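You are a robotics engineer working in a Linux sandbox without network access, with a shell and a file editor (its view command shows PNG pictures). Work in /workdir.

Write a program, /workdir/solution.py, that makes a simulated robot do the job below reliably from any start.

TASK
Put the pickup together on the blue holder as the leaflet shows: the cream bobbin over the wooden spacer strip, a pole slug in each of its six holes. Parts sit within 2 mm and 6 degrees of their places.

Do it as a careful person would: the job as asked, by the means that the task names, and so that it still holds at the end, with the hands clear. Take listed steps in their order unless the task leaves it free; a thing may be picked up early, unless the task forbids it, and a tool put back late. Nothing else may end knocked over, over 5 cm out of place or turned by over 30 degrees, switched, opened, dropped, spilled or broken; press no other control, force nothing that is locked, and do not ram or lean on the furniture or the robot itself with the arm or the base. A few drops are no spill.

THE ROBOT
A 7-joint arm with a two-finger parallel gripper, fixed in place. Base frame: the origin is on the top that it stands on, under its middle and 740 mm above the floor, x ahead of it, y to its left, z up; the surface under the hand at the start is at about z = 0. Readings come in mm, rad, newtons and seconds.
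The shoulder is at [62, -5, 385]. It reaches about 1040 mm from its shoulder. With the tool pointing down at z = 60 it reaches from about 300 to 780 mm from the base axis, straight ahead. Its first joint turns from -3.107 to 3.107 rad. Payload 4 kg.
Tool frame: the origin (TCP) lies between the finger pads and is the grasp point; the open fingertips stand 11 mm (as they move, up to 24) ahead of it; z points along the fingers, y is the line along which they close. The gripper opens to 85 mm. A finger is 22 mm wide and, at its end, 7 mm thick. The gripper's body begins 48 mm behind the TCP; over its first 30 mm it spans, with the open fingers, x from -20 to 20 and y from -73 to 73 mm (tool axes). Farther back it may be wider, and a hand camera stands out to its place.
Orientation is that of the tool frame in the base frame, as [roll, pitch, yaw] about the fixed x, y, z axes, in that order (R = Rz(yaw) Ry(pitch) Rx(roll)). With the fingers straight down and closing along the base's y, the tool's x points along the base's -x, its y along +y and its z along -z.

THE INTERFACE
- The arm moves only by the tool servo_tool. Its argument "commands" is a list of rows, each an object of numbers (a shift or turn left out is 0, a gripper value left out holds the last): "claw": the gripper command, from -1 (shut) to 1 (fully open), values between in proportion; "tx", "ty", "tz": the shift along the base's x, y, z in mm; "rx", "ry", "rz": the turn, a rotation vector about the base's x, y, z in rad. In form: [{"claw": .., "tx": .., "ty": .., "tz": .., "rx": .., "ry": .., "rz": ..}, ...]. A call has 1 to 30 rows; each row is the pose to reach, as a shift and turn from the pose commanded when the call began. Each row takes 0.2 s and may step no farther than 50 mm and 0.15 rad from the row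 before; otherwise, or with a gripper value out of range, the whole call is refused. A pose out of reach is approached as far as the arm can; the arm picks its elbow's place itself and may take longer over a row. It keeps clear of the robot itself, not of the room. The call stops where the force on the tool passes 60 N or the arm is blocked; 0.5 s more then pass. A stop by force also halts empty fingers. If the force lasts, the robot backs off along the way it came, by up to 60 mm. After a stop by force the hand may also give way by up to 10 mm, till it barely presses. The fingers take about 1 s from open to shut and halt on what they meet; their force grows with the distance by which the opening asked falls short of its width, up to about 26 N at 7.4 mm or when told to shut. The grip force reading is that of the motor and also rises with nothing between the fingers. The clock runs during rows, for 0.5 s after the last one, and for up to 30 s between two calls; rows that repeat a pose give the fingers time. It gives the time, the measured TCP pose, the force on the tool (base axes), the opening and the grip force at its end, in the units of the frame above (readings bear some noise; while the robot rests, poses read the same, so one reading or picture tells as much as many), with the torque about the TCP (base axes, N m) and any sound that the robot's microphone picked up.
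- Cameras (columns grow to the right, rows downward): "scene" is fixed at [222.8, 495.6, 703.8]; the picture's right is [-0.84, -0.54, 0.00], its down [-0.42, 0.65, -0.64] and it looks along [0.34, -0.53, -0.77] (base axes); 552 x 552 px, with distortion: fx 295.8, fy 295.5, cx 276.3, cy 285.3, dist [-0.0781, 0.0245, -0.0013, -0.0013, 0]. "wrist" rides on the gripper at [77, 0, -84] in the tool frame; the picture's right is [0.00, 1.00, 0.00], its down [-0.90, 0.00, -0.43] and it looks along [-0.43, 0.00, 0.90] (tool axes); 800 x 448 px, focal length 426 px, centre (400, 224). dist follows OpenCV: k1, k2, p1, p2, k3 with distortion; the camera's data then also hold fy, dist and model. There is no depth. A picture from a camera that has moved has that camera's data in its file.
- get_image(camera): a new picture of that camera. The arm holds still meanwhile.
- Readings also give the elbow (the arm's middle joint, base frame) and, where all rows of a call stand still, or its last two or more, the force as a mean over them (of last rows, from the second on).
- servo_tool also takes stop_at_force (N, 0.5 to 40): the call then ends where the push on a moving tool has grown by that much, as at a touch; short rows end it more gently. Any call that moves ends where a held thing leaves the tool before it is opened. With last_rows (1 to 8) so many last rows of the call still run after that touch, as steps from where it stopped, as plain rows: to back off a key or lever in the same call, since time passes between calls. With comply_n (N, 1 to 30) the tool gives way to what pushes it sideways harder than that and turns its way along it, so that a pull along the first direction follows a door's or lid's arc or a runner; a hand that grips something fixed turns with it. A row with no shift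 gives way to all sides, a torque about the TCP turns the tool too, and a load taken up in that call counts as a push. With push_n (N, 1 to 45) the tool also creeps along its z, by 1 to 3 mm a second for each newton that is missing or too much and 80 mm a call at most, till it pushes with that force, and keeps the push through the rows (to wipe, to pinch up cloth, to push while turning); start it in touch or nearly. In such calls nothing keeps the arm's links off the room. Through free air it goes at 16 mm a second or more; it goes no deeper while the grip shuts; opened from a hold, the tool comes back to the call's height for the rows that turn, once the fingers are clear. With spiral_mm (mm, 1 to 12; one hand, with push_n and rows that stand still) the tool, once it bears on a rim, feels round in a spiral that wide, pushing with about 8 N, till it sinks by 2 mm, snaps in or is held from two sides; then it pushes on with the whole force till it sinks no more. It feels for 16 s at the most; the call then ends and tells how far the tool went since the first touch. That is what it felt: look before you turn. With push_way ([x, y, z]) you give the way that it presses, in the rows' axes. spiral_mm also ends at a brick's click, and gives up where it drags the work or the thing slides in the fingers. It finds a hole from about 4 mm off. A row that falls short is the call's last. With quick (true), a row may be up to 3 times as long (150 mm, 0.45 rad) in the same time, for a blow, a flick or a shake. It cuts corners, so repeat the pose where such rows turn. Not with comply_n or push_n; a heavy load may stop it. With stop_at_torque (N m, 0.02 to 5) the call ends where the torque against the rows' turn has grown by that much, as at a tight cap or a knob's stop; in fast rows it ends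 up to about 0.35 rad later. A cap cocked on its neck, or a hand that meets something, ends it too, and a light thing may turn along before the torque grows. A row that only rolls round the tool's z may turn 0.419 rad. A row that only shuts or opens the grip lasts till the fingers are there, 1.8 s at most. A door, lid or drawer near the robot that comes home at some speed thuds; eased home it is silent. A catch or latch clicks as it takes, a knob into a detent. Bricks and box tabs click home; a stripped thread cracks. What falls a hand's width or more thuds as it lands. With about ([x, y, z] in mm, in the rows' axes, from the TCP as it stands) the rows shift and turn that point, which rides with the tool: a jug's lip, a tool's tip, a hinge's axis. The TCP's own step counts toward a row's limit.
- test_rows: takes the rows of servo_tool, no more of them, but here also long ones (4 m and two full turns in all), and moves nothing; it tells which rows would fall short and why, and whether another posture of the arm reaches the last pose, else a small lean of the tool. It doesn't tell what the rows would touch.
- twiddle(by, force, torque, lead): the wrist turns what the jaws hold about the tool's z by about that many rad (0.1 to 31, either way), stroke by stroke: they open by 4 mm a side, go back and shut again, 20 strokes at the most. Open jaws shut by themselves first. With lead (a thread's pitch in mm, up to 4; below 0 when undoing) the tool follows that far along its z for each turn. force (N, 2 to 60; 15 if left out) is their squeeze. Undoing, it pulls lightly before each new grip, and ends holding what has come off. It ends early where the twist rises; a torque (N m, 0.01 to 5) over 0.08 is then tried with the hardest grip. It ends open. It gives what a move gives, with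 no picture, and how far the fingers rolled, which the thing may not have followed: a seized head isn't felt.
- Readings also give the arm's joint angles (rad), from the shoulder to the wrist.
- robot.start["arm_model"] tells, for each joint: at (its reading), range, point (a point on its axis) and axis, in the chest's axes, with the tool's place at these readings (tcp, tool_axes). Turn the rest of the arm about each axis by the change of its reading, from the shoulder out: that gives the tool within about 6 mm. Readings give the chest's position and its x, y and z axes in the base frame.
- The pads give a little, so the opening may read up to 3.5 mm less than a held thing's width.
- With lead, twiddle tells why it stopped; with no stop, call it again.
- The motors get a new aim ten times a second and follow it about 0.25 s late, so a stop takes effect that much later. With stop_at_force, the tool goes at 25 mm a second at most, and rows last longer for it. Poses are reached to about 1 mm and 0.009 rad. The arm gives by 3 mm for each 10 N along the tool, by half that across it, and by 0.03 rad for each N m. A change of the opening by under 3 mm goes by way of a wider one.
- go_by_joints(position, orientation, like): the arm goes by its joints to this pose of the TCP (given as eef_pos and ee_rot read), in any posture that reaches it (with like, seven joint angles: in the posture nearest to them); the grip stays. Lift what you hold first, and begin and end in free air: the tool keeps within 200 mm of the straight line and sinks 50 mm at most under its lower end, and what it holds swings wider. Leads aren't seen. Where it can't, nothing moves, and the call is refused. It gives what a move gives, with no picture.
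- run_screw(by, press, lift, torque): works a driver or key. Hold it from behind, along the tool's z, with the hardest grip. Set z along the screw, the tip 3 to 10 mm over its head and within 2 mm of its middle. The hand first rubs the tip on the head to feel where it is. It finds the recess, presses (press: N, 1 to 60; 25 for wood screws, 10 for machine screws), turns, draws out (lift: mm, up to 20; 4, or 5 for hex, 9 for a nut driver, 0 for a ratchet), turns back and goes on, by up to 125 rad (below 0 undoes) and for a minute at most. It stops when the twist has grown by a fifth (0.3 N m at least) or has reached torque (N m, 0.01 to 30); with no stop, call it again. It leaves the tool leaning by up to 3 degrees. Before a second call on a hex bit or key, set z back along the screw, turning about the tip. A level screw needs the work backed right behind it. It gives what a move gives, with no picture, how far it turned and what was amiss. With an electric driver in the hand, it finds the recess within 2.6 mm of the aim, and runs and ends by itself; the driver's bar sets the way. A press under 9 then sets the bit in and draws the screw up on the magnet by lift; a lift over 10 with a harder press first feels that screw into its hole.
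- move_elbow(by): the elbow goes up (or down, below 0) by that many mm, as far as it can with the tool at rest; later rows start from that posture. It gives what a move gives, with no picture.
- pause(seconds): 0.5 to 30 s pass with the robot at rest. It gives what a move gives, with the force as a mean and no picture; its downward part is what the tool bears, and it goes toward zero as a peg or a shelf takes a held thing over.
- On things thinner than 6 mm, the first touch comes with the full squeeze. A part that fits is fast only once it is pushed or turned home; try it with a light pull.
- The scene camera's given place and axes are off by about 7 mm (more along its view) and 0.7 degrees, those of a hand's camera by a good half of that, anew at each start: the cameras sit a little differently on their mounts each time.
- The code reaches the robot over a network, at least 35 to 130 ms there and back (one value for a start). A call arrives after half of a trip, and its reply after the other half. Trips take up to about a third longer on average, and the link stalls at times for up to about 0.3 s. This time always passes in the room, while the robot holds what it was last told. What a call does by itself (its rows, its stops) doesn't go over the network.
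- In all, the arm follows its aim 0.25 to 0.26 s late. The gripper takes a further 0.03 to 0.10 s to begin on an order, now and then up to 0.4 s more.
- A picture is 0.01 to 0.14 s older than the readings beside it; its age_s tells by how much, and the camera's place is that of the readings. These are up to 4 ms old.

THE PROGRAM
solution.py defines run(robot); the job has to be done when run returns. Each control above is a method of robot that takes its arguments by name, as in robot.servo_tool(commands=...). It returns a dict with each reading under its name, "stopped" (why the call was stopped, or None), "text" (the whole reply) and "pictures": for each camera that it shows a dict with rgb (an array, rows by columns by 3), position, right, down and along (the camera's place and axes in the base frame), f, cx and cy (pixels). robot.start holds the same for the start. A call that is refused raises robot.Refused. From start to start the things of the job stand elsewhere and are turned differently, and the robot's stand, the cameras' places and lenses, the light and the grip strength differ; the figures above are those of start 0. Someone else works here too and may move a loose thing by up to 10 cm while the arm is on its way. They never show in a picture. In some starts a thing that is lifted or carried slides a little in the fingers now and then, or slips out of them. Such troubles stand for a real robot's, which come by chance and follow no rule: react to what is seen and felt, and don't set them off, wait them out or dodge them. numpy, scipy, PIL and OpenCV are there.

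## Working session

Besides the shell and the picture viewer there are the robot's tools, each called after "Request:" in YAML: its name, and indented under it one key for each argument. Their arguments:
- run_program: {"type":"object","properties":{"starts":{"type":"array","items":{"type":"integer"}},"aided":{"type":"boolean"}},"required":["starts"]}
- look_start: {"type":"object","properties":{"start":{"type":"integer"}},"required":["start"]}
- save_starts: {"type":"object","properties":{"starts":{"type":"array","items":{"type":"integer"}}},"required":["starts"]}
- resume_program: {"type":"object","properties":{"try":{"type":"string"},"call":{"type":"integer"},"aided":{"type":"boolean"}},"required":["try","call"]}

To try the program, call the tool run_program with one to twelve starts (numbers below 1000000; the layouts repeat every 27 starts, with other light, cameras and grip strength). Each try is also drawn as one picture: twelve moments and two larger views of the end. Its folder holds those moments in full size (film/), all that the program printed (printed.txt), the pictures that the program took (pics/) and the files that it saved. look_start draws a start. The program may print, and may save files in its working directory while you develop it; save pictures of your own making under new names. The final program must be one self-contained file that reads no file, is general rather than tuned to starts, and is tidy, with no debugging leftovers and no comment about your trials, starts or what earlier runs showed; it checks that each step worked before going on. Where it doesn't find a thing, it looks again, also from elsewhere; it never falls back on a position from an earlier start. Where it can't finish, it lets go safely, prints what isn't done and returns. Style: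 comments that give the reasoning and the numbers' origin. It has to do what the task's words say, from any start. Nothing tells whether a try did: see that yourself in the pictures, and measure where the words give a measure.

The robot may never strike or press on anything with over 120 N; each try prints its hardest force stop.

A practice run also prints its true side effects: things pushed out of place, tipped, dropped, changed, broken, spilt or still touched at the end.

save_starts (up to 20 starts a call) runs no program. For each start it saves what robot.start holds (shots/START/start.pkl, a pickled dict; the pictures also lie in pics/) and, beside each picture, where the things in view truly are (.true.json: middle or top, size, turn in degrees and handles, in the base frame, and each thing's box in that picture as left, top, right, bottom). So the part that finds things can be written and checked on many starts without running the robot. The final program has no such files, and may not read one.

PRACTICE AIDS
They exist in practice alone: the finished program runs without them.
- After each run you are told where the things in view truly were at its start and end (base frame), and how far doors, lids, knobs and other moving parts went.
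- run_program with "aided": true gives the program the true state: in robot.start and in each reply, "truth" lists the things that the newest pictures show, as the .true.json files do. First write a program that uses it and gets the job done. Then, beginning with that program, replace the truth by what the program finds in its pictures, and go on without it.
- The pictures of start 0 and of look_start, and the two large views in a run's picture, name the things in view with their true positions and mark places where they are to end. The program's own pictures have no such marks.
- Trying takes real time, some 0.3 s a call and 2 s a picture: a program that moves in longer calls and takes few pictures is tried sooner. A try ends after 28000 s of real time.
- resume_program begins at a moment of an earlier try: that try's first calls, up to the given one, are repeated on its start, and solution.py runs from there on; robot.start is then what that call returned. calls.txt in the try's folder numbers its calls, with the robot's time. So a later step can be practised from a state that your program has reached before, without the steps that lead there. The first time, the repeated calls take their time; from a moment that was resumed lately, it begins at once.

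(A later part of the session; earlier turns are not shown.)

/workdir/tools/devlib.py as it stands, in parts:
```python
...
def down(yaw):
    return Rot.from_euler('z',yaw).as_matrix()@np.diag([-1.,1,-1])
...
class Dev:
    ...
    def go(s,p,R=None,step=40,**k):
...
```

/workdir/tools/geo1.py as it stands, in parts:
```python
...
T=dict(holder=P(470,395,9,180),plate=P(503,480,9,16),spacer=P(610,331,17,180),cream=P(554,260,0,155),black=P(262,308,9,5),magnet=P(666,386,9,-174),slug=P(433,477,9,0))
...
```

View /tmp/m1.png

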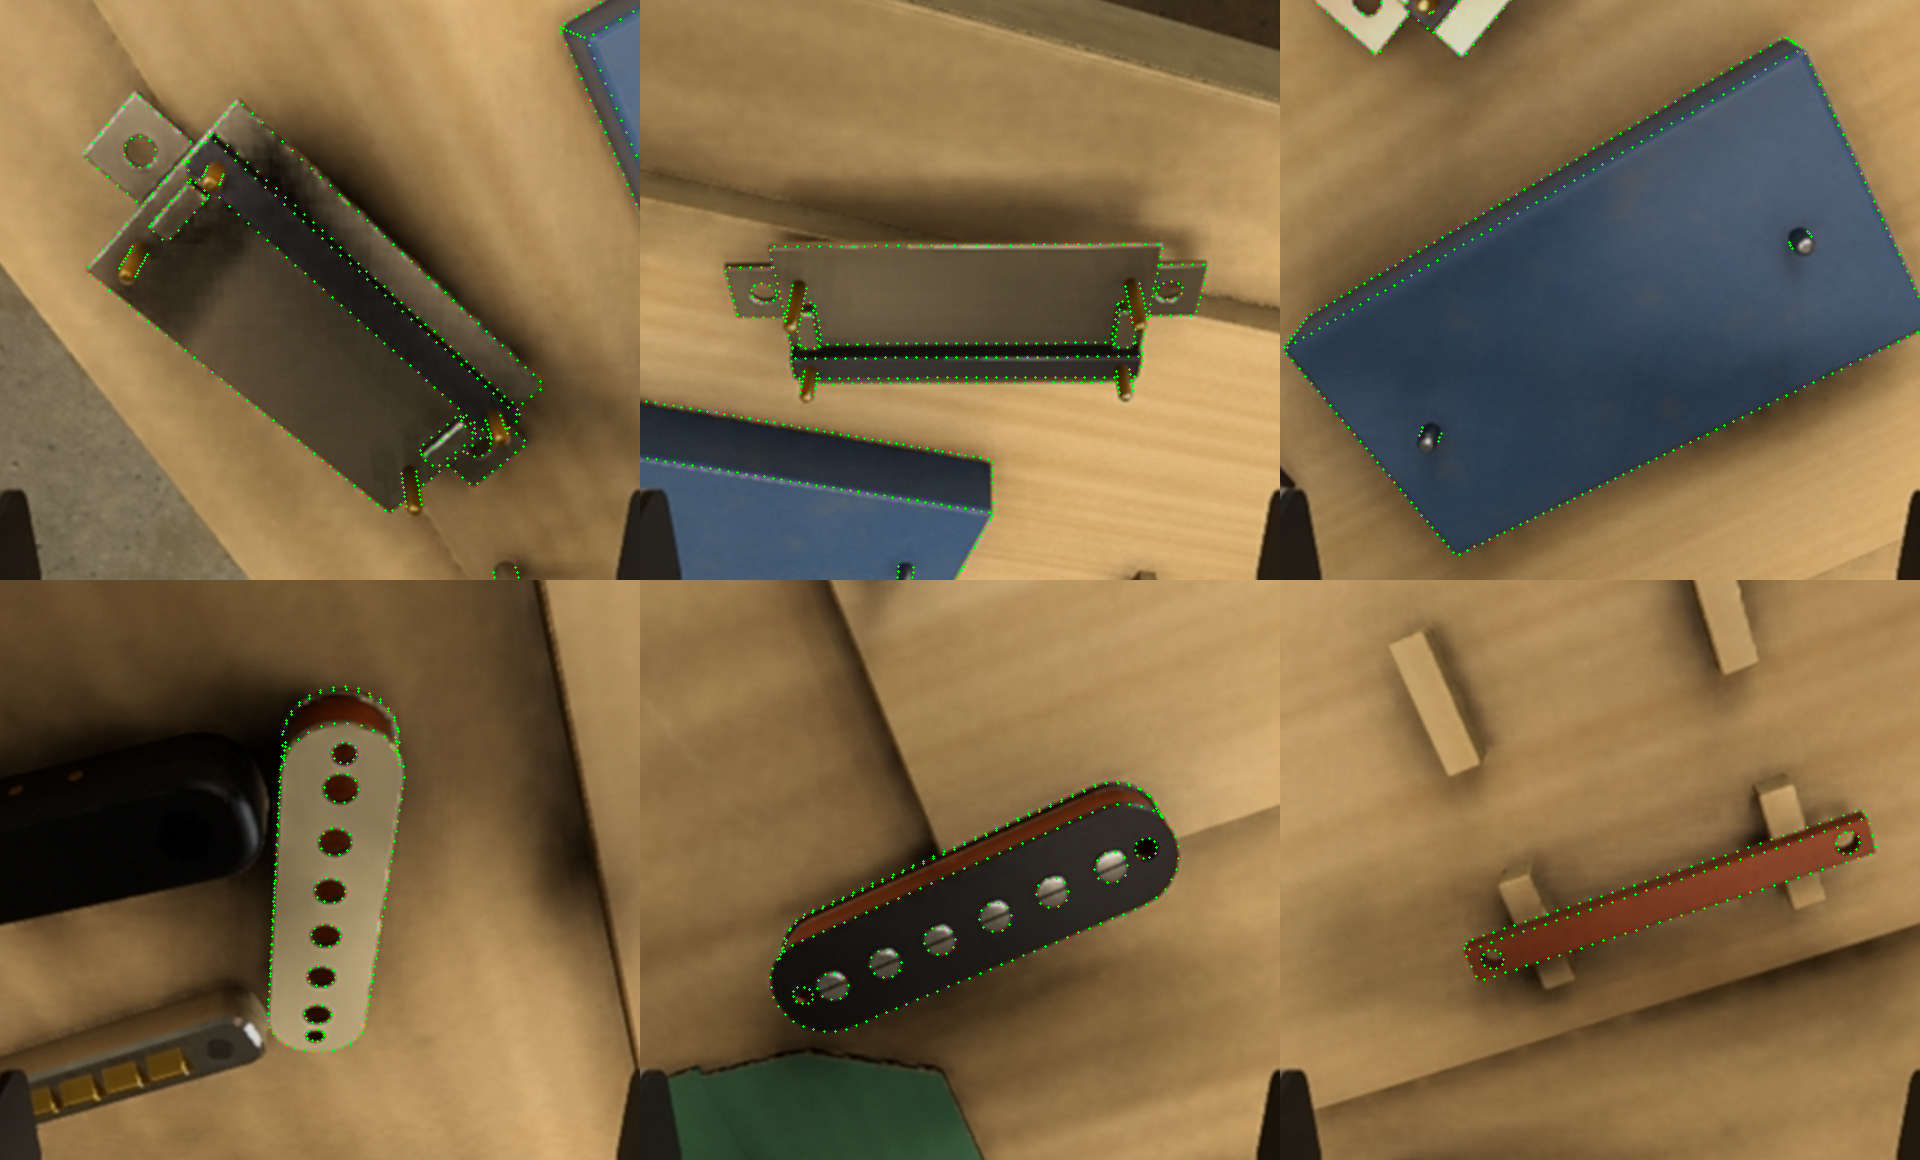

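```bash
cd /workdir
cat tools/devlib.py > solution.py; cat >> solution.py <<'E'
def run(robot):
    D=Dev(robot); np.set_printoptions(precision=2,suppress=True,linewidth=200)
    M=np.array([76.85,0,-85.3]); c,s=np.cos(np.radians(25.5)),np.sin(np.radians(25.5)); MR=np.array([[0,1,0],[-c,0,-s],[-s,0,c]]).T
    def cam():
        w=robot.get_image(camera='wrist')['pictures']['wrist']
        R=np.array([w['right'],w['down'],w['along']]).T@MR.T
        return w['position']-R@M,R
    def row(d,**k): return dict(tx=float(d[0]),ty=float(d[1]),tz=float(d[2]),**k)
    R=down(np.radians(-70)); tgt=np.array([470,395,70.])
    D.go([420,380,200],down(np.radians(-20)))
    r=D.go(tgt,R,claw=-1)
    def rep(tag,r):
        p,Rm=cam(); print(tag,np.array(r['eef_pos'])-tgt,p-tgt,Rot.from_matrix(Rm@R.T).as_rotvec()*1000,np.array(r['wrist_force']),r['clock']); return p
    rep('arr',r)
    for i in range(2): p=rep('pause',robot.pause(seconds=1))
    for i in range(3): p=rep('corr',robot.servo_tool(commands=[row(tgt-p)]))
    for sg in (1,-1):
        for i in range(4): rep('x%+.1f'%(0.3*sg),robot.servo_tool(commands=[row([0.3*sg,0,0])]))
    for i in range(3): p=rep('y.3',robot.servo_tool(commands=[row([0,0.3,0])]))
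    for i in range(4): p=rep('z-2',robot.servo_tool(commands=[row([0,0,-2])]))
    for i in range(2): p=rep('z+2',robot.servo_tool(commands=[row([0,0,2])]))
    r=robot.servo_tool(commands=[row([0,0,-2*i]) for i in range(1,15)],stop_at_force=2); rep('touch',r); print(r['text'])
    r=robot.pause(seconds=1); rep('pause',r)
    r=robot.servo_tool(commands=[row([0,0,3])]); rep('up3',r)
    r=robot.servo_tool(commands=[row([0,0,-0.5*i]) for i in range(1,15)],stop_at_force=2); rep('touch',r); print(r['stopped'])
    r=robot.servo_tool(commands=[row([0,0,0])]*3); rep('hold',r);print(r['text'])
    r=robot.servo_tool(commands=[row([0,0,-1])]*3); rep('-1',r)
    r=robot.servo_tool(commands=[row([0,0,-1])]*3); rep('-1',r)
    r=robot.servo_tool(commands=[row([0,0,8])]); rep('up',r)
    for w in (8.5,21,42,64,85):
        r=robot.servo_tool(commands=[row([0,0,0],claw=w/42.5-1)])
        r=robot.servo_tool(commands=[row([0,0,-1*i]) for i in range(1,25)],stop_at_force=2); rep('touch w%.1f'%r['width'],r)
        r=robot.servo_tool(commands=[row([0,0,4])])
        if w==42:
            r=robot.servo_tool(commands=[dict(rz=-0.39*i) for i in range(1,5)]); R=down(np.radians(-70)-1.56)
E
```

```text
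(no output)
```

Request:
run_program:
  starts: [5]

```text
start 5: the program ran to its end; ended at 67 s after 84 calls; force stops 0; side effects: none; picture: runs/009_start5/film.png
truly, at the start (base frame, mm): pickup baseplate middle [503.0, 480.0, 20.0], turned 16.0 degrees; bar magnet middle [666.0, 386.0, 11.0], turned -174.0 degrees; spacer strip middle [610.0, 331.0, 19.0], turned -180.0 degrees; black bobbin middle [262.0, 308.0, 15.0], turned 5.0 degrees; cream bobbin middle [554.0, 260.0, 6.0], turned 155.0 degrees; pole slug middle [433.0, 477.0, 16.0], turned 175.0 degrees; pole slug middle [692.0, 305.0, 7.0], turned -105.0 degrees; knob box middle [405.0, 250.0, 11.0], turned 176.0 degrees; pickup holder middle [470.0, 395.0, 20.0], turned -180.0 degrees; string box middle [405.0, 172.0, 9.0], turned -177.0 degrees; pickup parts board middle [470.0, 395.0, 9.0], turned -180.0 degrees; green mailer left inner wall middle [296.0, 175.0, 2.0], turned to -0.0 degrees (shut 90.0, open 0.0); green mailer left front ear middle [217.0, 256.0, 2.0], turned to -0.0 degrees (shut 90.0, open 0.0); green mailer left wall top middle [263.0, 175.0, 2.0], turned to -0.0 degrees (shut 90.0, open 0.0); tailpiece middle [526.0, 204.0, 7.0], turned 174.0 degrees; green mailer left outer wall middle [229.0, 175.0, 2.0], turned to -0.0 degrees (shut 90.0, open 0.0)
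truly, at the end (base frame, mm): pickup baseplate middle [503.0, 480.0, 20.0], turned 16.0 degrees; bar magnet middle [666.0, 386.0, 11.0], turned -174.0 degrees; black bobbin middle [262.0, 308.0, 15.0], turned 5.0 degrees; cream bobbin middle [554.0, 260.0, 6.0], turned 155.0 degrees; pole slug middle [433.0, 477.0, 16.0], turned 174.0 degrees; pickup holder middle [470.0, 395.0, 20.0], turned -180.0 degrees; pickup parts board middle [470.0, 395.0, 9.0], turned 180.0 degrees; knob box middle [405.0, 250.0, 11.0], turned 176.0 degrees; tailpiece middle [526.0, 204.0, 7.0], turned 174.0 degrees; string box middle [405.0, 172.0, 9.0], turned -177.0 degrees; saddle bridge middle [583.0, 190.0, 7.0], turned -177.0 degrees; green mailer left inner wall middle [296.0, 175.0, 2.0], turned to -0.0 degrees (shut 90.0, open 0.0); green mailer left front ear middle [217.0, 256.0, 2.0], turned to -0.0 degrees (shut 90.0, open 0.0); green mailer left wall top middle [263.0, 175.0, 2.0], turned to -0.0 degrees (shut 90.0, open 0.0); pick tin middle [405.0, 96.0, 9.0], turned 178.0 degrees; dome knob middle [583.0, 90.0, 9.0], turned -180.0 degrees
truly, parts that move: green mailer left inner wall turns from 90 (shut) to 0 (open) degrees: -0 at the start, -0 to -0 on the way, -0 at the end; green mailer left front ear turns from 90 (shut) to 0 (open) degrees: -0 at the start, -0 to -0 on the way, -0 at the end; green mailer left wall top turns from 90 (shut) to 0 (open) degrees: -0 at the start, -0 to -0 on the way, -0 at the end; green mailer left outer wall turns from 90 (shut) to 0 (open) degrees: -0 at the start, -0 to -0 on the way, -0 at the end
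 0.99  1.78 -6.82] [-0.71 -0.84  1.9 ] [-0.3  0.1  0.1] 25.6
z+2 [ 0.7  1.5 -4.8] [ 0.76  1.56 -4.83] [-0.97 -0.4   1.89] [ 0.5 -0.9  0.9] 26.6
touch [  0.3   1.8 -21.3] [  0.14   2.06 -21.23] [-0.77 -0.48  1.56] [ 0.2 -0.6  0.1] 29.4
clock: 29.4
eef_pos: [470.3, 396.8, 48.7]
ee_rot: [3.141, 0.002, 1.923]
wrist_force: [0.2, -0.6, 0.1]
ft_torque: [-0.02, 0.01, -0.01]
width: 0.0
gripper_force: 12.0
joint angles: [0.845, 1.047, 0.143, 1.381, -0.183, 0.728, 1.288]
elbow: [305.3, 268.9, 595.4]
joints allow a turn about the tool's z of: [4.887, -2.618]
chest position: [0.0, -0.0, 384.9]
chest axes: [[1.0, 0.0, 0.0], [0.0, 1.0, 0.0], [0.0, 0.0, 1.0]]
stopped in row 10: the force on the tool changed by as much as was asked; the commanded pose now lies on the row's line, as far along as the tool got
pause [  0.4   1.8 -21.3] [  0.14   2.07 -21.23] [-0.68 -0.6   1.48] [ 0.6 -0.1 -0.4] 31.2
up3 [  0.2   1.7 -19.2] [  0.1    1.87 -18.95] [-0.61 -0.22  1.38] [-0.8  0.7  0. ] 32.2
touch [  0.3   1.8 -21.1] [  0.31   1.94 -21.33] [-0.95 -0.12  1.63] [-0.1 -0.5  0.1] 34.5
stopped in row 8: the force on the tool changed by as much as was asked; the commanded pose now lies on the row's line, as far along as the tool got
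hold [  0.4   1.9 -21.1] [  0.33   2.05 -21.33] [-0.85 -0.39  1.54] [ 0.6  0.4 -0.6] 35.8
clock: 35.8
eef_pos: [470.4, 396.9, 48.9]
ee_rot: [3.141, 0.002, 1.923]
wrist_force: [0.6, 0.4, -0.6]
mean force: [0.09, -0.27, 0.13]
ft_torque: [0.02, 0.0, 0.04]
width: 0.0
gripper_force: 16.2
joint angles: [0.843, 1.047, 0.141, 1.381, -0.183, 0.728, 1.286]
elbow: [307.9, 271.3, 594.3]
joints allow a turn about the tool's z of: [4.887, -2.618]
chest position: [0.0, -0.0, 384.9]
chest axes: [[1.0, 0.0, 0.0], [0.0, 1.0, 0.0], [0.0, 0.0, 1.0]]
-1 [  1.    2.1 -21.2] [  0.77   2.18 -21.34] [0.46 0.7  2.01] [-1.7 -0.3  2.5] 37.2
-1 [  1.    2.1 -21.2] [  0.77   2.08 -21.34] [0.46 0.7  2.01] [-2.4  0.2  3.1] 38.5
up [  0.8   0.3 -16. ] [  0.88   0.62 -16.11] [-1.2  -0.03  1.33] [-0.6 -0.3 -0.1] 39.5
touch w8.1 [  0.9   1.4 -20.7] [  0.99   1.42 -20.91] [-1.21  0.12  1.54] [ 0.1  0.7 -0.3] 43.2
touch w20.7 [ -0.1   2.  -20.9] [ -0.19   1.93 -21.21] [-1.06 -0.29  1.45] [-0.7 -1.   0.8] 47.1
touch w42.0 [  0.7   1.5 -22.8] [  0.6    1.66 -22.85] [-0.77 -0.05  1.56] [-0.3 -0.2  1.2] 51.3
touch w64.0 [  0.9   2.5 -27.3] [  0.32   2.64 -27.33] [-1.4  -2.31 -1.73] [-0.3  0.1  0.6] 58.3
touch w84.8 [  0.2   1.1 -47.7] [  0.28   1.21 -47.64] [-2.14 -2.73 -0.79] [ 0.1 -0.3 -0.5] 65.9
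```

```bash
cd /workdir; cat runs/009*/printed.txt | grep -v -e chest -e elbow -e joint
```

```text
arr [-1.7 -1.2  1.3] [-1.86 -1.44  1.82] [-1.59 -0.13  0.64] [ 0.3 -1.1  0.2] 3.8
pause [-1.6 -1.3  2.4] [-1.86 -1.27  2.09] [-1.06 -0.39  1.7 ] [0.2 0.3 1. ] 5.5
pause [-1.6 -1.3  2.4] [-1.76 -1.26  2.19] [-1.02 -0.39  1.71] [-0.6  0.5 -0.6] 7.3
corr [ 0.8  1.  -1.2] [ 0.71  1.11 -1.2 ] [-1.3  -0.11  1.49] [ 0.2  0.4 -0.3] 8.2
corr [0.4 0.  0. ] [ 0.37 -0.06 -0.1 ] [-1.03 -0.75  1.59] [ 0.3 -0.3  0.5] 9.2
corr [ 0.3  0.1 -0.1] [ 0.26  0.03 -0.2 ] [-1.22 -0.6   1.66] [1.3 0.5 0.4] 10.1
x+0.3 [0.8 0.8 0. ] [ 0.72  1.17 -0.33] [-0.77 -0.19  1.76] [ 0.3  0.5 -0.1] 11.1
x+0.3 [ 1.7  0.5 -0.4] [ 1.72  0.63 -0.32] [-1.03 -0.21  1.49] [0.6 0.  0.3] 12.0
x+0.3 [ 1.6  0.6 -0.4] [ 1.63  0.73 -0.31] [-1.08 -0.32  1.57] [-0.2  0.5 -0.1] 13.0
x+0.3 [ 1.3 -0.5 -0.3] [ 1.16 -0.25 -0.21] [-0.92 -0.62  1.8 ] [-0.1 -0.1 -0.2] 13.9
x-0.3 [ 1.3 -0.3 -1.3] [ 1.   -0.25 -1.53] [-0.84 -0.21  1.38] [-0.7 -0.1  0.5] 14.9
x-0.3 [ 0.4 -0.3 -1.5] [ 0.25  0.15 -1.71] [-1.06 -0.3   1.9 ] [-0.6 -0.5 -0.3] 15.9
x-0.3 [ 1.2 -0.2 -0.1] [ 1.12 -0.02 -0.15] [-0.47 -0.48  1.3 ] [-0.7  0.9 -0.9] 16.8
x-0.3 [ 0.5 -0.2 -0.4] [ 0.23  0.27 -0.55] [-0.78 -0.14  1.83] [-0.6  0.5  0.4] 17.8
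y.3 [0.6 0.1 0. ] [ 0.44  0.27 -0.35] [-0.61 -0.36  1.7 ] [ 0.7  0.3 -1.5] 18.7
y.3 [ 1.4 -0.3 -0.3] [ 1.41 -0.25 -0.33] [-0.84 -0.27  1.36] [-0.6  1.   1.2] 19.7
y.3 [ 0.3  0.1 -0.6] [ 0.03  0.45 -0.63] [-0.88 -0.26  1.65] [-0.4 -0.2 -0.4] 20.6
z-2 [ 0.9  1.  -2.7] [ 0.64  0.87 -2.84] [-0.66 -0.47  1.55] [-0.1  0.5  0.2] 21.6
z-2 [ 0.8  0.5 -5.2] [ 0.52  0.85 -5.33] [-0.85 -0.48  1.39] [0.5 1.1 0.3] 22.6
z-2 [ 0.8  0.6 -7.1] [ 0.41  0.73 -7.31] [-1.06 -0.29  1.45] [ 0.3  0.2 -0.2] 23.5
z-2 [-0.3  1.4 -9. ] [-0.48  1.14 -9.22] [-1.03 -0.05  1.79] [ 0.9 -1.6 -0.2] 24.7
z+2 [ 1.2  1.8 -6.9] [ 0.99  1.78 -6.82] [-0.71 -0.84  1.9 ] [-0.3  0.1  0.1] 25.6
z+2 [ 0.7  1.5 -4.8] [ 0.76  1.56 -4.83] [-0.97 -0.4   1.89] [ 0.5 -0.9  0.9] 26.6
touch [  0.3   1.8 -21.3] [  0.14   2.06 -21.23] [-0.77 -0.48  1.56] [ 0.2 -0.6  0.1] 29.4
clock: 29.4
eef_pos: [470.3, 396.8, 48.7]
ee_rot: [3.141, 0.002, 1.923]
wrist_force: [0.2, -0.6, 0.1]
ft_torque: [-0.02, 0.01, -0.01]
width: 0.0
gripper_force: 12.0
stopped in row 10: the force on the tool changed by as much as was asked; the commanded pose now lies on the row's line, as far along as the tool got
pause [  0.4   1.8 -21.3] [  0.14   2.07 -21.23] [-0.68 -0.6   1.48] [ 0.6 -0.1 -0.4] 31.2
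up3 [  0.2   1.7 -19.2] [  0.1    1.87 -18.95] [-0.61 -0.22  1.38] [-0.8  0.7  0. ] 32.2
touch [  0.3   1.8 -21.1] [  0.31   1.94 -21.33] [-0.95 -0.12  1.63] [-0.1 -0.5  0.1] 34.5
stopped in row 8: the force on the tool changed by as much as was asked; the commanded pose now lies on the row's line, as far along as the tool got
hold [  0.4   1.9 -21.1] [  0.33   2.05 -21.33] [-0.85 -0.39  1.54] [ 0.6  0.4 -0.6] 35.8
clock: 35.8
eef_pos: [470.4, 396.9, 48.9]
ee_rot: [3.141, 0.002, 1.923]
wrist_force: [0.6, 0.4, -0.6]
mean force: [0.09, -0.27, 0.13]
ft_torque: [0.02, 0.0, 0.04]
width: 0.0
gripper_force: 16.2
-1 [  1.    2.1 -21.2] [  0.77   2.18 -21.34] [0.46 0.7  2.01] [-1.7 -0.3  2.5] 37.2
-1 [  1.    2.1 -21.2] [  0.77   2.08 -21.34] [0.46 0.7  2.01] [-2.4  0.2  3.1] 38.5
up [  0.8   0.3 -16. ] [  0.88   0.62 -16.11] [-1.2  -0.03  1.33] [-0.6 -0.3 -0.1] 39.5
touch w8.1 [  0.9   1.4 -20.7] [  0.99   1.42 -20.91] [-1.21  0.12  1.54] [ 0.1  0.7 -0.3] 43.2
touch w20.7 [ -0.1   2.  -20.9] [ -0.19   1.93 -21.21] [-1.06 -0.29  1.45] [-0.7 -1.   0.8] 47.1
touch w42.0 [  0.7   1.5 -22.8] [  0.6    1.66 -22.85] [-0.77 -0.05  1.56] [-0.3 -0.2  1.2] 51.3
touch w64.0 [  0.9   2.5 -27.3] [  0.32   2.64 -27.33] [-1.4  -2.31 -1.73] [-0.3  0.1  0.6] 58.3
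touch w84.8 [  0.2   1.1 -47.7] [  0.28   1.21 -47.64] [-2.14 -2.73 -0.79] [ 0.1 -0.3 -0.5] 65.9
```

```bash
cd /workdir; cat tools/devlib.py > solution.py; cat >> solution.py <<'E'
def run(robot):
    D=Dev(robot); np.set_printoptions(precision=2,suppress=True,linewidth=200)
    def row(d,**k): return dict(tx=float(d[0]),ty=float(d[1]),tz=float(d[2]),**k)
    R=down(np.radians(-70)); tgt=np.array([470,395,100.])
    D.go([420,380,200],down(np.radians(-20)))
    r=D.go(tgt,R,claw=-1); robot.pause(seconds=2)
    def test(tag,f,n=12):
        P=[];t0=None
        for i in range(n):
            r=f(1 if i%2 else -1); P.append(np.r_[r['eef_pos'],np.unwrap([0,r['ee_rot'][0]-np.pi])[1]*1000,r['ee_rot'][1]*1000,r['ee_rot'][2]*1000]); t0=t0 or r['clock']
        P=np.array(P); print(tag,'mean',P.mean(0)[:3]-tgt,'sd',np.sqrt((P[::2].var(0,ddof=1)+P[1::2].var(0,ddof=1))/2),'alt',(P[1::2].mean(0)-P[::2].mean(0))[:3],'dt %.1f'%((r['clock']-t0)/(n-1)))
    S=robot.servo_tool
    test('zero',lambda s:S(commands=[row([0,0,0])]))
    for e in (0.02,0.1,0.3,1,5):
        test('x%g'%e,lambda s:S(commands=[row([s*e,0,0])]))
    test('z3',lambda s:S(commands=[row([0,0,s*3])]))
    test('z3 rep4',lambda s:S(commands=[row([0,0,s*3])]*4))
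    test('z3 in 6',lambda s:S(commands=[row([0,0,s*0.5*i]) for i in range(1,7)]))
    test('z3 force',lambda s:S(commands=[row([0,0,s*3])],stop_at_force=5))
    test('z3 comply',lambda s:S(commands=[row([0,0,s*3])],comply_n=3))
    test('rz',lambda s:S(commands=[dict(rz=s*0.01)]))
    test('claw',lambda s:S(commands=[dict(claw=-0.7+0.1*s)]))
    for i in range(4):
        r=S(commands=[row([0,0,0])]*(1+i%2),push_n=3); print('push',np.array(r['eef_pos'])-tgt,r['clock'],r['stopped'],r['wrist_force'])
    print(r['text'])
E
```

```text
(no output)
```

Request:
run_program:
  starts: [5]

```text
start 5: the program ran to its end; ended at 160 s after 163 calls; force stops 0; side effects: none; picture: runs/010_start5/film.png
truly, at the start (base frame, mm): pickup baseplate middle [503.0, 480.0, 20.0], turned 16.0 degrees; bar magnet middle [666.0, 386.0, 11.0], turned -174.0 degrees; spacer strip middle [610.0, 331.0, 19.0], turned -180.0 degrees; black bobbin middle [262.0, 308.0, 15.0], turned 5.0 degrees; cream bobbin middle [554.0, 260.0, 6.0], turned 155.0 degrees; pole slug middle [433.0, 477.0, 16.0], turned 175.0 degrees; pole slug middle [692.0, 305.0, 7.0], turned -105.0 degrees; knob box middle [405.0, 250.0, 11.0], turned 176.0 degrees; pickup holder middle [470.0, 395.0, 20.0], turned -180.0 degrees; string box middle [405.0, 172.0, 9.0], turned -177.0 degrees; pickup parts board middle [470.0, 395.0, 9.0], turned -180.0 degrees; green mailer left inner wall middle [296.0, 175.0, 2.0], turned to -0.0 degrees (shut 90.0, open 0.0); green mailer left front ear middle [217.0, 256.0, 2.0], turned to -0.0 degrees (shut 90.0, open 0.0); green mailer left wall top middle [263.0, 175.0, 2.0], turned to -0.0 degrees (shut 90.0, open 0.0); tailpiece middle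 [526.0, 204.0, 7.0], turned 174.0 degrees; green mailer left outer wall middle [229.0, 175.0, 2.0], turned to -0.0 degrees (shut 90.0, open 0.0)
truly, at the end (base frame, mm): pickup baseplate middle [503.0, 480.0, 20.0], turned 16.0 degrees; bar magnet middle [666.0, 386.0, 11.0], turned -174.0 degrees; spacer strip middle [610.0, 331.0, 19.0], turned -180.0 degrees; black bobbin middle [262.0, 308.0, 15.0], turned 5.0 degrees; cream bobbin middle [554.0, 260.0, 6.0], turned 155.0 degrees; pickup holder middle [470.0, 395.0, 20.0], turned -180.0 degrees; pickup parts board middle [470.0, 395.0, 9.0], turned -180.0 degrees; knob box middle [405.0, 250.0, 11.0], turned 176.0 degrees; tailpiece middle [526.0, 204.0, 7.0], turned 174.0 degrees; string box middle [405.0, 172.0, 9.0], turned -177.0 degrees; saddle bridge middle [583.0, 190.0, 7.0], turned -177.0 degrees; green mailer left inner wall middle [296.0, 175.0, 2.0], turned to -0.0 degrees (shut 90.0, open 0.0); green mailer left front ear middle [217.0, 256.0, 2.0], turned to -0.0 degrees (shut 90.0, open 0.0); green mailer left wall top middle [263.0, 175.0, 2.0], turned to -0.0 degrees (shut 90.0, open 0.0); pick tin middle [405.0, 96.0, 9.0], turned 178.0 degrees; dome knob middle [583.0, 90.0, 9.0], turned -180.0 degrees
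truly, parts that move: green mailer left inner wall turns from 90 (shut) to 0 (open) degrees: -0 at the start, -0 to -0 on the way, -0 at the end; green mailer left front ear turns from 90 (shut) to 0 (open) degrees: -0 at the start, -0 to -0 on the way, -0 at the end; green mailer left wall top turns from 90 (shut) to 0 (open) degrees: -0 at the start, -0 to -0 on the way, -0 at the end; green mailer left outer wall turns from 90 (shut) to 0 (open) degrees: -0 at the start, -0 to -0 on the way, -0 at the end
zero mean [-1.3  -0.93  1.7 ] sd [0.   0.05 0.   0.   0.   0.  ] alt [0. 0. 0.] dt 0.8
x0.02 mean [-1.3  -0.97  1.7 ] sd [0.   0.05 0.   0.   0.   0.  ] alt [0. 0. 0.] dt 0.8
x0.1 mean [-0.32 -0.74  0.15] sd [0.35 0.41 0.62 0.   0.   0.  ] alt [ 0.25  0.22 -0.27] dt 0.8
x0.3 mean [-0.29 -0.21 -0.18] sd [0.26 0.6  0.15 0.34 0.   0.  ] alt [0.12 0.15 0.07] dt 0.8
x1 mean [-0.39 -0.22  0.17] sd [0.45 0.92 0.46 0.   0.   0.  ] alt [1.15 0.1  0.32] dt 0.8
x5 mean [-3.43  0.03 -0.15] sd [0.59 0.7  0.45 0.   0.73 0.  ] alt [5.17 0.   0.47] dt 0.8
z3 mean [-0.29  0.2  -1.55] sd [1.01 0.48 0.43 0.46 0.   0.  ] alt [0.55 0.03 3.47] dt 0.8
z3 rep4 mean [ 0.18 -0.1  -1.27] sd [0.42 0.44 0.32 0.   0.   0.  ] alt [-0.1  -0.2   2.87] dt 1.4
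z3 in 6 mean [-0.04 -0.07 -1.68] sd [0.39 0.52 0.52 0.   0.   0.  ] alt [0.12 0.07 2.62] dt 1.8
z3 force mean [-0.02 -0.03 -1.67] sd [0.44 0.52 0.53 0.46 0.   0.  ] alt [-0.33  0.43  3.42] dt 0.8
z3 comply mean [ 0.28  0.29 -0.8 ] sd [0.15 0.2  0.32 0.43 0.   0.  ] alt [-0.07 -0.15  3.  ] dt 0.8
rz mean [ 0.31 -0.17  1.4 ] sd [0.63 0.43 0.2  0.   0.   0.79] alt [ 0.12 -0.3   0.07] dt 0.8
claw mean [0.4  0.27 1.3 ] sd [0.   0.05 0.   0.   0.   0.  ] alt [0. 0. 0.] dt 1.0
push [ 0.4  0.1 -0.2] 157.2 None [-0.9, 0.5, 0.4]
push [ 0.4  0.  -3.2] 158.2 None [-0.8, -0.9, -0.4]
push [ 0.6 -0.1 -4.1] 159.0 None [-0.1, 0.1, -0.9]
push [-0.6  0.7 -6.9] 160.0 None [0.4, 0.5, 0.2]
clock: 160.0
eef_pos: [469.4, 395.7, 93.1]
ee_rot: [3.14, 0.0, 1.918]
wrist_force: [0.4, 0.5, 0.2]
mean force: [-0.05, 0.07, -0.16]
ft_torque: [-0.01, -0.01, -0.02]
width: 17.5
gripper_force: 0.1
joint angles: [0.846, 0.965, 0.148, 1.393, -0.169, 0.796, 1.274]
elbow: [293.9, 256.5, 624.5]
joints allow a turn about the tool's z of: [4.887, -2.618]
chest position: [0.0, -0.0, 384.9]
chest axes: [[1.0, 0.0, 0.0], [0.0, 1.0, 0.0], [0.0, 0.0, 1.0]]
```

```bash
cd /workdir; cat tools/devlib.py > solution.py; cat >> solution.py <<'E'
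def run(robot):
    D=Dev(robot); np.set_printoptions(precision=1,suppress=True,linewidth=250)
    def row(d,**k): return dict(tx=float(d[0]),ty=float(d[1]),tz=float(d[2]),**k)
    R=down(np.radians(-70)); tgt=np.array([470,395,130.])
    D.go([420,380,200],down(np.radians(-20)))
    r=D.go(tgt,R,claw=-1); robot.pause(seconds=2)
    def test(tag,f,n=12):
        P=[];t0=None
        for i in range(n):
            r=f(1 if i%2 else -1); P.append(np.array(r['eef_pos'])-tgt); t0=t0 or r['clock']
        P=np.array(P); print(tag,'dt %.1f'%((r['clock']-t0)/(n-1))); print(P.T)
    S=robot.servo_tool
    test('z3 comply',lambda s:S(commands=[row([0,0,s*3])],comply_n=3))
    test('z6 comply 6 rows',lambda s:S(commands=[row([0,0,s*i]) for i in range(1,7)],comply_n=10))
    test('x.3 comply',lambda s:S(commands=[row([s*.3,0,0])],comply_n=10))
    test('x.04 ',lambda s:S(commands=[row([.04*i,0,0]) for i in range(1,11)]),6)
    test('x.02 ',lambda s:S(commands=[row([-.02*i,0,0]) for i in range(1,21)]),6)
    test('push1',lambda s:S(commands=[row([0,0,0])],push_n=2),10)
    test('push4',lambda s:S(commands=[row([0,0,0])]*4,push_n=2),6)
E
```

```text
(no output)
```

Request:
run_program:
  starts: [5]

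```text
start 5: the program ran to its end; ended at 108 s after 67 calls; force stops 0; side effects: none; picture: runs/011_start5/film.png
truly, at the start (base frame, mm): pickup baseplate middle [503.0, 480.0, 20.0], turned 16.0 degrees; bar magnet middle [666.0, 386.0, 11.0], turned -174.0 degrees; spacer strip middle [610.0, 331.0, 19.0], turned -180.0 degrees; black bobbin middle [262.0, 308.0, 15.0], turned 5.0 degrees; cream bobbin middle [554.0, 260.0, 6.0], turned 155.0 degrees; pole slug middle [433.0, 477.0, 16.0], turned 175.0 degrees; pole slug middle [692.0, 305.0, 7.0], turned -105.0 degrees; knob box middle [405.0, 250.0, 11.0], turned 176.0 degrees; pickup holder middle [470.0, 395.0, 20.0], turned -180.0 degrees; string box middle [405.0, 172.0, 9.0], turned -177.0 degrees; pickup parts board middle [470.0, 395.0, 9.0], turned -180.0 degrees; green mailer left inner wall middle [296.0, 175.0, 2.0], turned to -0.0 degrees (shut 90.0, open 0.0); green mailer left front ear middle [217.0, 256.0, 2.0], turned to -0.0 degrees (shut 90.0, open 0.0); green mailer left wall top middle [263.0, 175.0, 2.0], turned to -0.0 degrees (shut 90.0, open 0.0); tailpiece middle [526.0, 204.0, 7.0], turned 174.0 degrees; green mailer left outer wall middle [229.0, 175.0, 2.0], turned to -0.0 degrees (shut 90.0, open 0.0)
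truly, at the end (base frame, mm): pickup baseplate middle [503.0, 480.0, 20.0], turned 16.0 degrees; bar magnet middle [666.0, 386.0, 11.0], turned -174.0 degrees; spacer strip middle [610.0, 331.0, 19.0], turned -180.0 degrees; black bobbin middle [262.0, 308.0, 15.0], turned 5.0 degrees; cream bobbin middle [554.0, 260.0, 6.0], turned 155.0 degrees; pole slug middle [692.0, 305.0, 7.0], turned -105.0 degrees; pickup holder middle [470.0, 395.0, 20.0], turned -180.0 degrees; pickup parts board middle [470.0, 395.0, 9.0], turned -180.0 degrees; knob box middle [405.0, 250.0, 11.0], turned 176.0 degrees; tailpiece middle [526.0, 204.0, 7.0], turned 174.0 degrees; string box middle [405.0, 172.0, 9.0], turned -177.0 degrees; saddle bridge middle [583.0, 190.0, 7.0], turned -177.0 degrees; green mailer left inner wall middle [296.0, 175.0, 2.0], turned to -0.0 degrees (shut 90.0, open 0.0); green mailer left front ear middle [217.0, 256.0, 2.0], turned to -0.0 degrees (shut 90.0, open 0.0); green mailer left wall top middle [263.0, 175.0, 2.0], turned to -0.0 degrees (shut 90.0, open 0.0); pick tin middle [405.0, 96.0, 9.0], turned 178.0 degrees
truly, parts that move: green mailer left inner wall turns from 90 (shut) to 0 (open) degrees: -0 at the start, -0 to -0 on the way, -0 at the end; green mailer left front ear turns from 90 (shut) to 0 (open) degrees: -0 at the start, -0 to -0 on the way, -0 at the end; green mailer left wall top turns from 90 (shut) to 0 (open) degrees: -0 at the start, -0 to -0 on the way, -0 at the end; green mailer left outer wall turns from 90 (shut) to 0 (open) degrees: -0 at the start, -0 to -0 on the way, -0 at the end
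z3 comply dt 0.8
[[-1.6 -1.8 -1.8 -1.3 -1.2 -1.1 -1.3 -1.3 -1.4 -1.2 -1.4 -1.4]
 [-0.6 -0.8 -0.9 -0.8 -0.8 -0.9 -1.1 -0.7 -0.9 -0.9 -1.  -0.7]
 [-1.5  1.7 -1.6  1.8 -1.9  1.3 -1.9  1.9 -1.7  1.5 -1.9  2. ]]
z6 comply 6 rows dt 1.8
[[-1.1 -1.7 -1.2 -1.5 -1.3 -1.  -1.1 -1.  -1.4 -1.1 -1.4 -1.2]
 [-0.7 -0.8 -0.9 -0.8 -1.1 -0.4 -0.7 -0.6 -0.8 -0.7 -1.  -0.8]
 [-4.5  1.5 -4.6  1.5 -5.1  1.5 -4.4  1.4 -4.2  1.9 -3.9  1.4]]
x.3 comply dt 0.8
[[-1.3 -1.3 -1.3 -1.3 -1.3 -1.3 -1.3 -1.3 -1.3 -1.3 -1.3 -1.3]
 [-0.8 -0.8 -0.8 -0.8 -0.8 -0.8 -0.8 -0.8 -0.8 -0.8 -0.8 -0.8]
 [ 1.3  1.2  1.3  1.3  1.3  1.3  1.3  1.3  1.3  1.3  1.3  1.3]]
x.04  dt 2.6
[[-0.3 -0.3 -0.3 -0.2  0.2  0.9]
 [-1.2 -1.2 -1.2 -0.9 -0.4 -1.9]
 [ 2.   2.   2.1  1.   1.   0.9]]
x.02  dt 4.6
[[ 0.9  0.2  0.3 -1.  -0.9 -0.4]
 [-1.8 -1.4 -1.5 -1.3 -1.  -0.3]
 [ 1.   1.8  1.7  0.7  1.9  1.7]]
push1 dt 0.8
[[-0.6 -0.7 -0.7 -0.5 -0.6 -0.6 -0.6 -0.7 -0.3 -0.5]
 [-0.4 -0.3 -0.3 -0.3 -0.7 -0.3 -0.3 -0.5 -0.6 -0.4]
 [ 0.7 -0.4 -0.3 -1.6 -2.6 -3.7 -3.6 -4.7 -5.7 -6.8]]
push4 dt 1.4
[[ -0.6  -0.8  -0.8  -0.6  -0.6  -0.1]
 [ -0.4  -0.7  -0.6  -0.5  -0.5  -0.3]
 [-10.  -13.4 -17.  -20.  -23.4 -26.9]]
```

```bash
cd /workdir
python3 - <<'E'
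import cv2,numpy as np,pickle
ims=[]
for s in (1,2,6,12,13,22,24,25,4,10):
    d=pickle.load(open(f'/workdir/shots/{s}/start.pkl','rb')); c=d['pictures']['scene']
    R=np.array([c['right'],c['down'],c['along']]); K=np.array([[c['f'],0,c['cx']-.5],[0,c['fy'],c['cy']-.5],[0,0,1]])
    def pr(P): return cv2.projectPoints((np.array(P,float)-c['position'])@R.T,np.zeros(3),np.zeros(3),K,c['dist'])[0].reshape(-1,2)
    T=np.array(d['eef_pos']); f=lambda x,y,z:T+[-x,y,-z]
    q=pr([f(30,0,-90)])[0]; dist=np.linalg.norm(f(30,0,-90)-c['position']); sc=dist/c['f']*1.25
    A=np.array([[sc,0,190-sc*q[0]],[0,sc,220-sc*q[1]]]); im=cv2.warpAffine(c['rgb'][...,::-1],A,(380,440),flags=cv2.INTER_CUBIC)
    im=(255*(im/255.)**0.55).astype(np.uint8)
    for P,r in (((0,0,0),3),((77,0,-85),3),((85,0,-100),30),((0,0,-110),45),((0,0,-180),45),((55,0,-165),30)):
        u=A@np.r_[pr([f(*P)])[0],1]; cv2.circle(im,tuple(u.astype(int)),int(r*1.25),(0,255,0),1)
    ims.append(im)
cv2.imwrite('/tmp/m1.png',np.vstack([np.hstack(ims[:5]),np.hstack(ims[5:])]))
E
```

```text
(no output)
```

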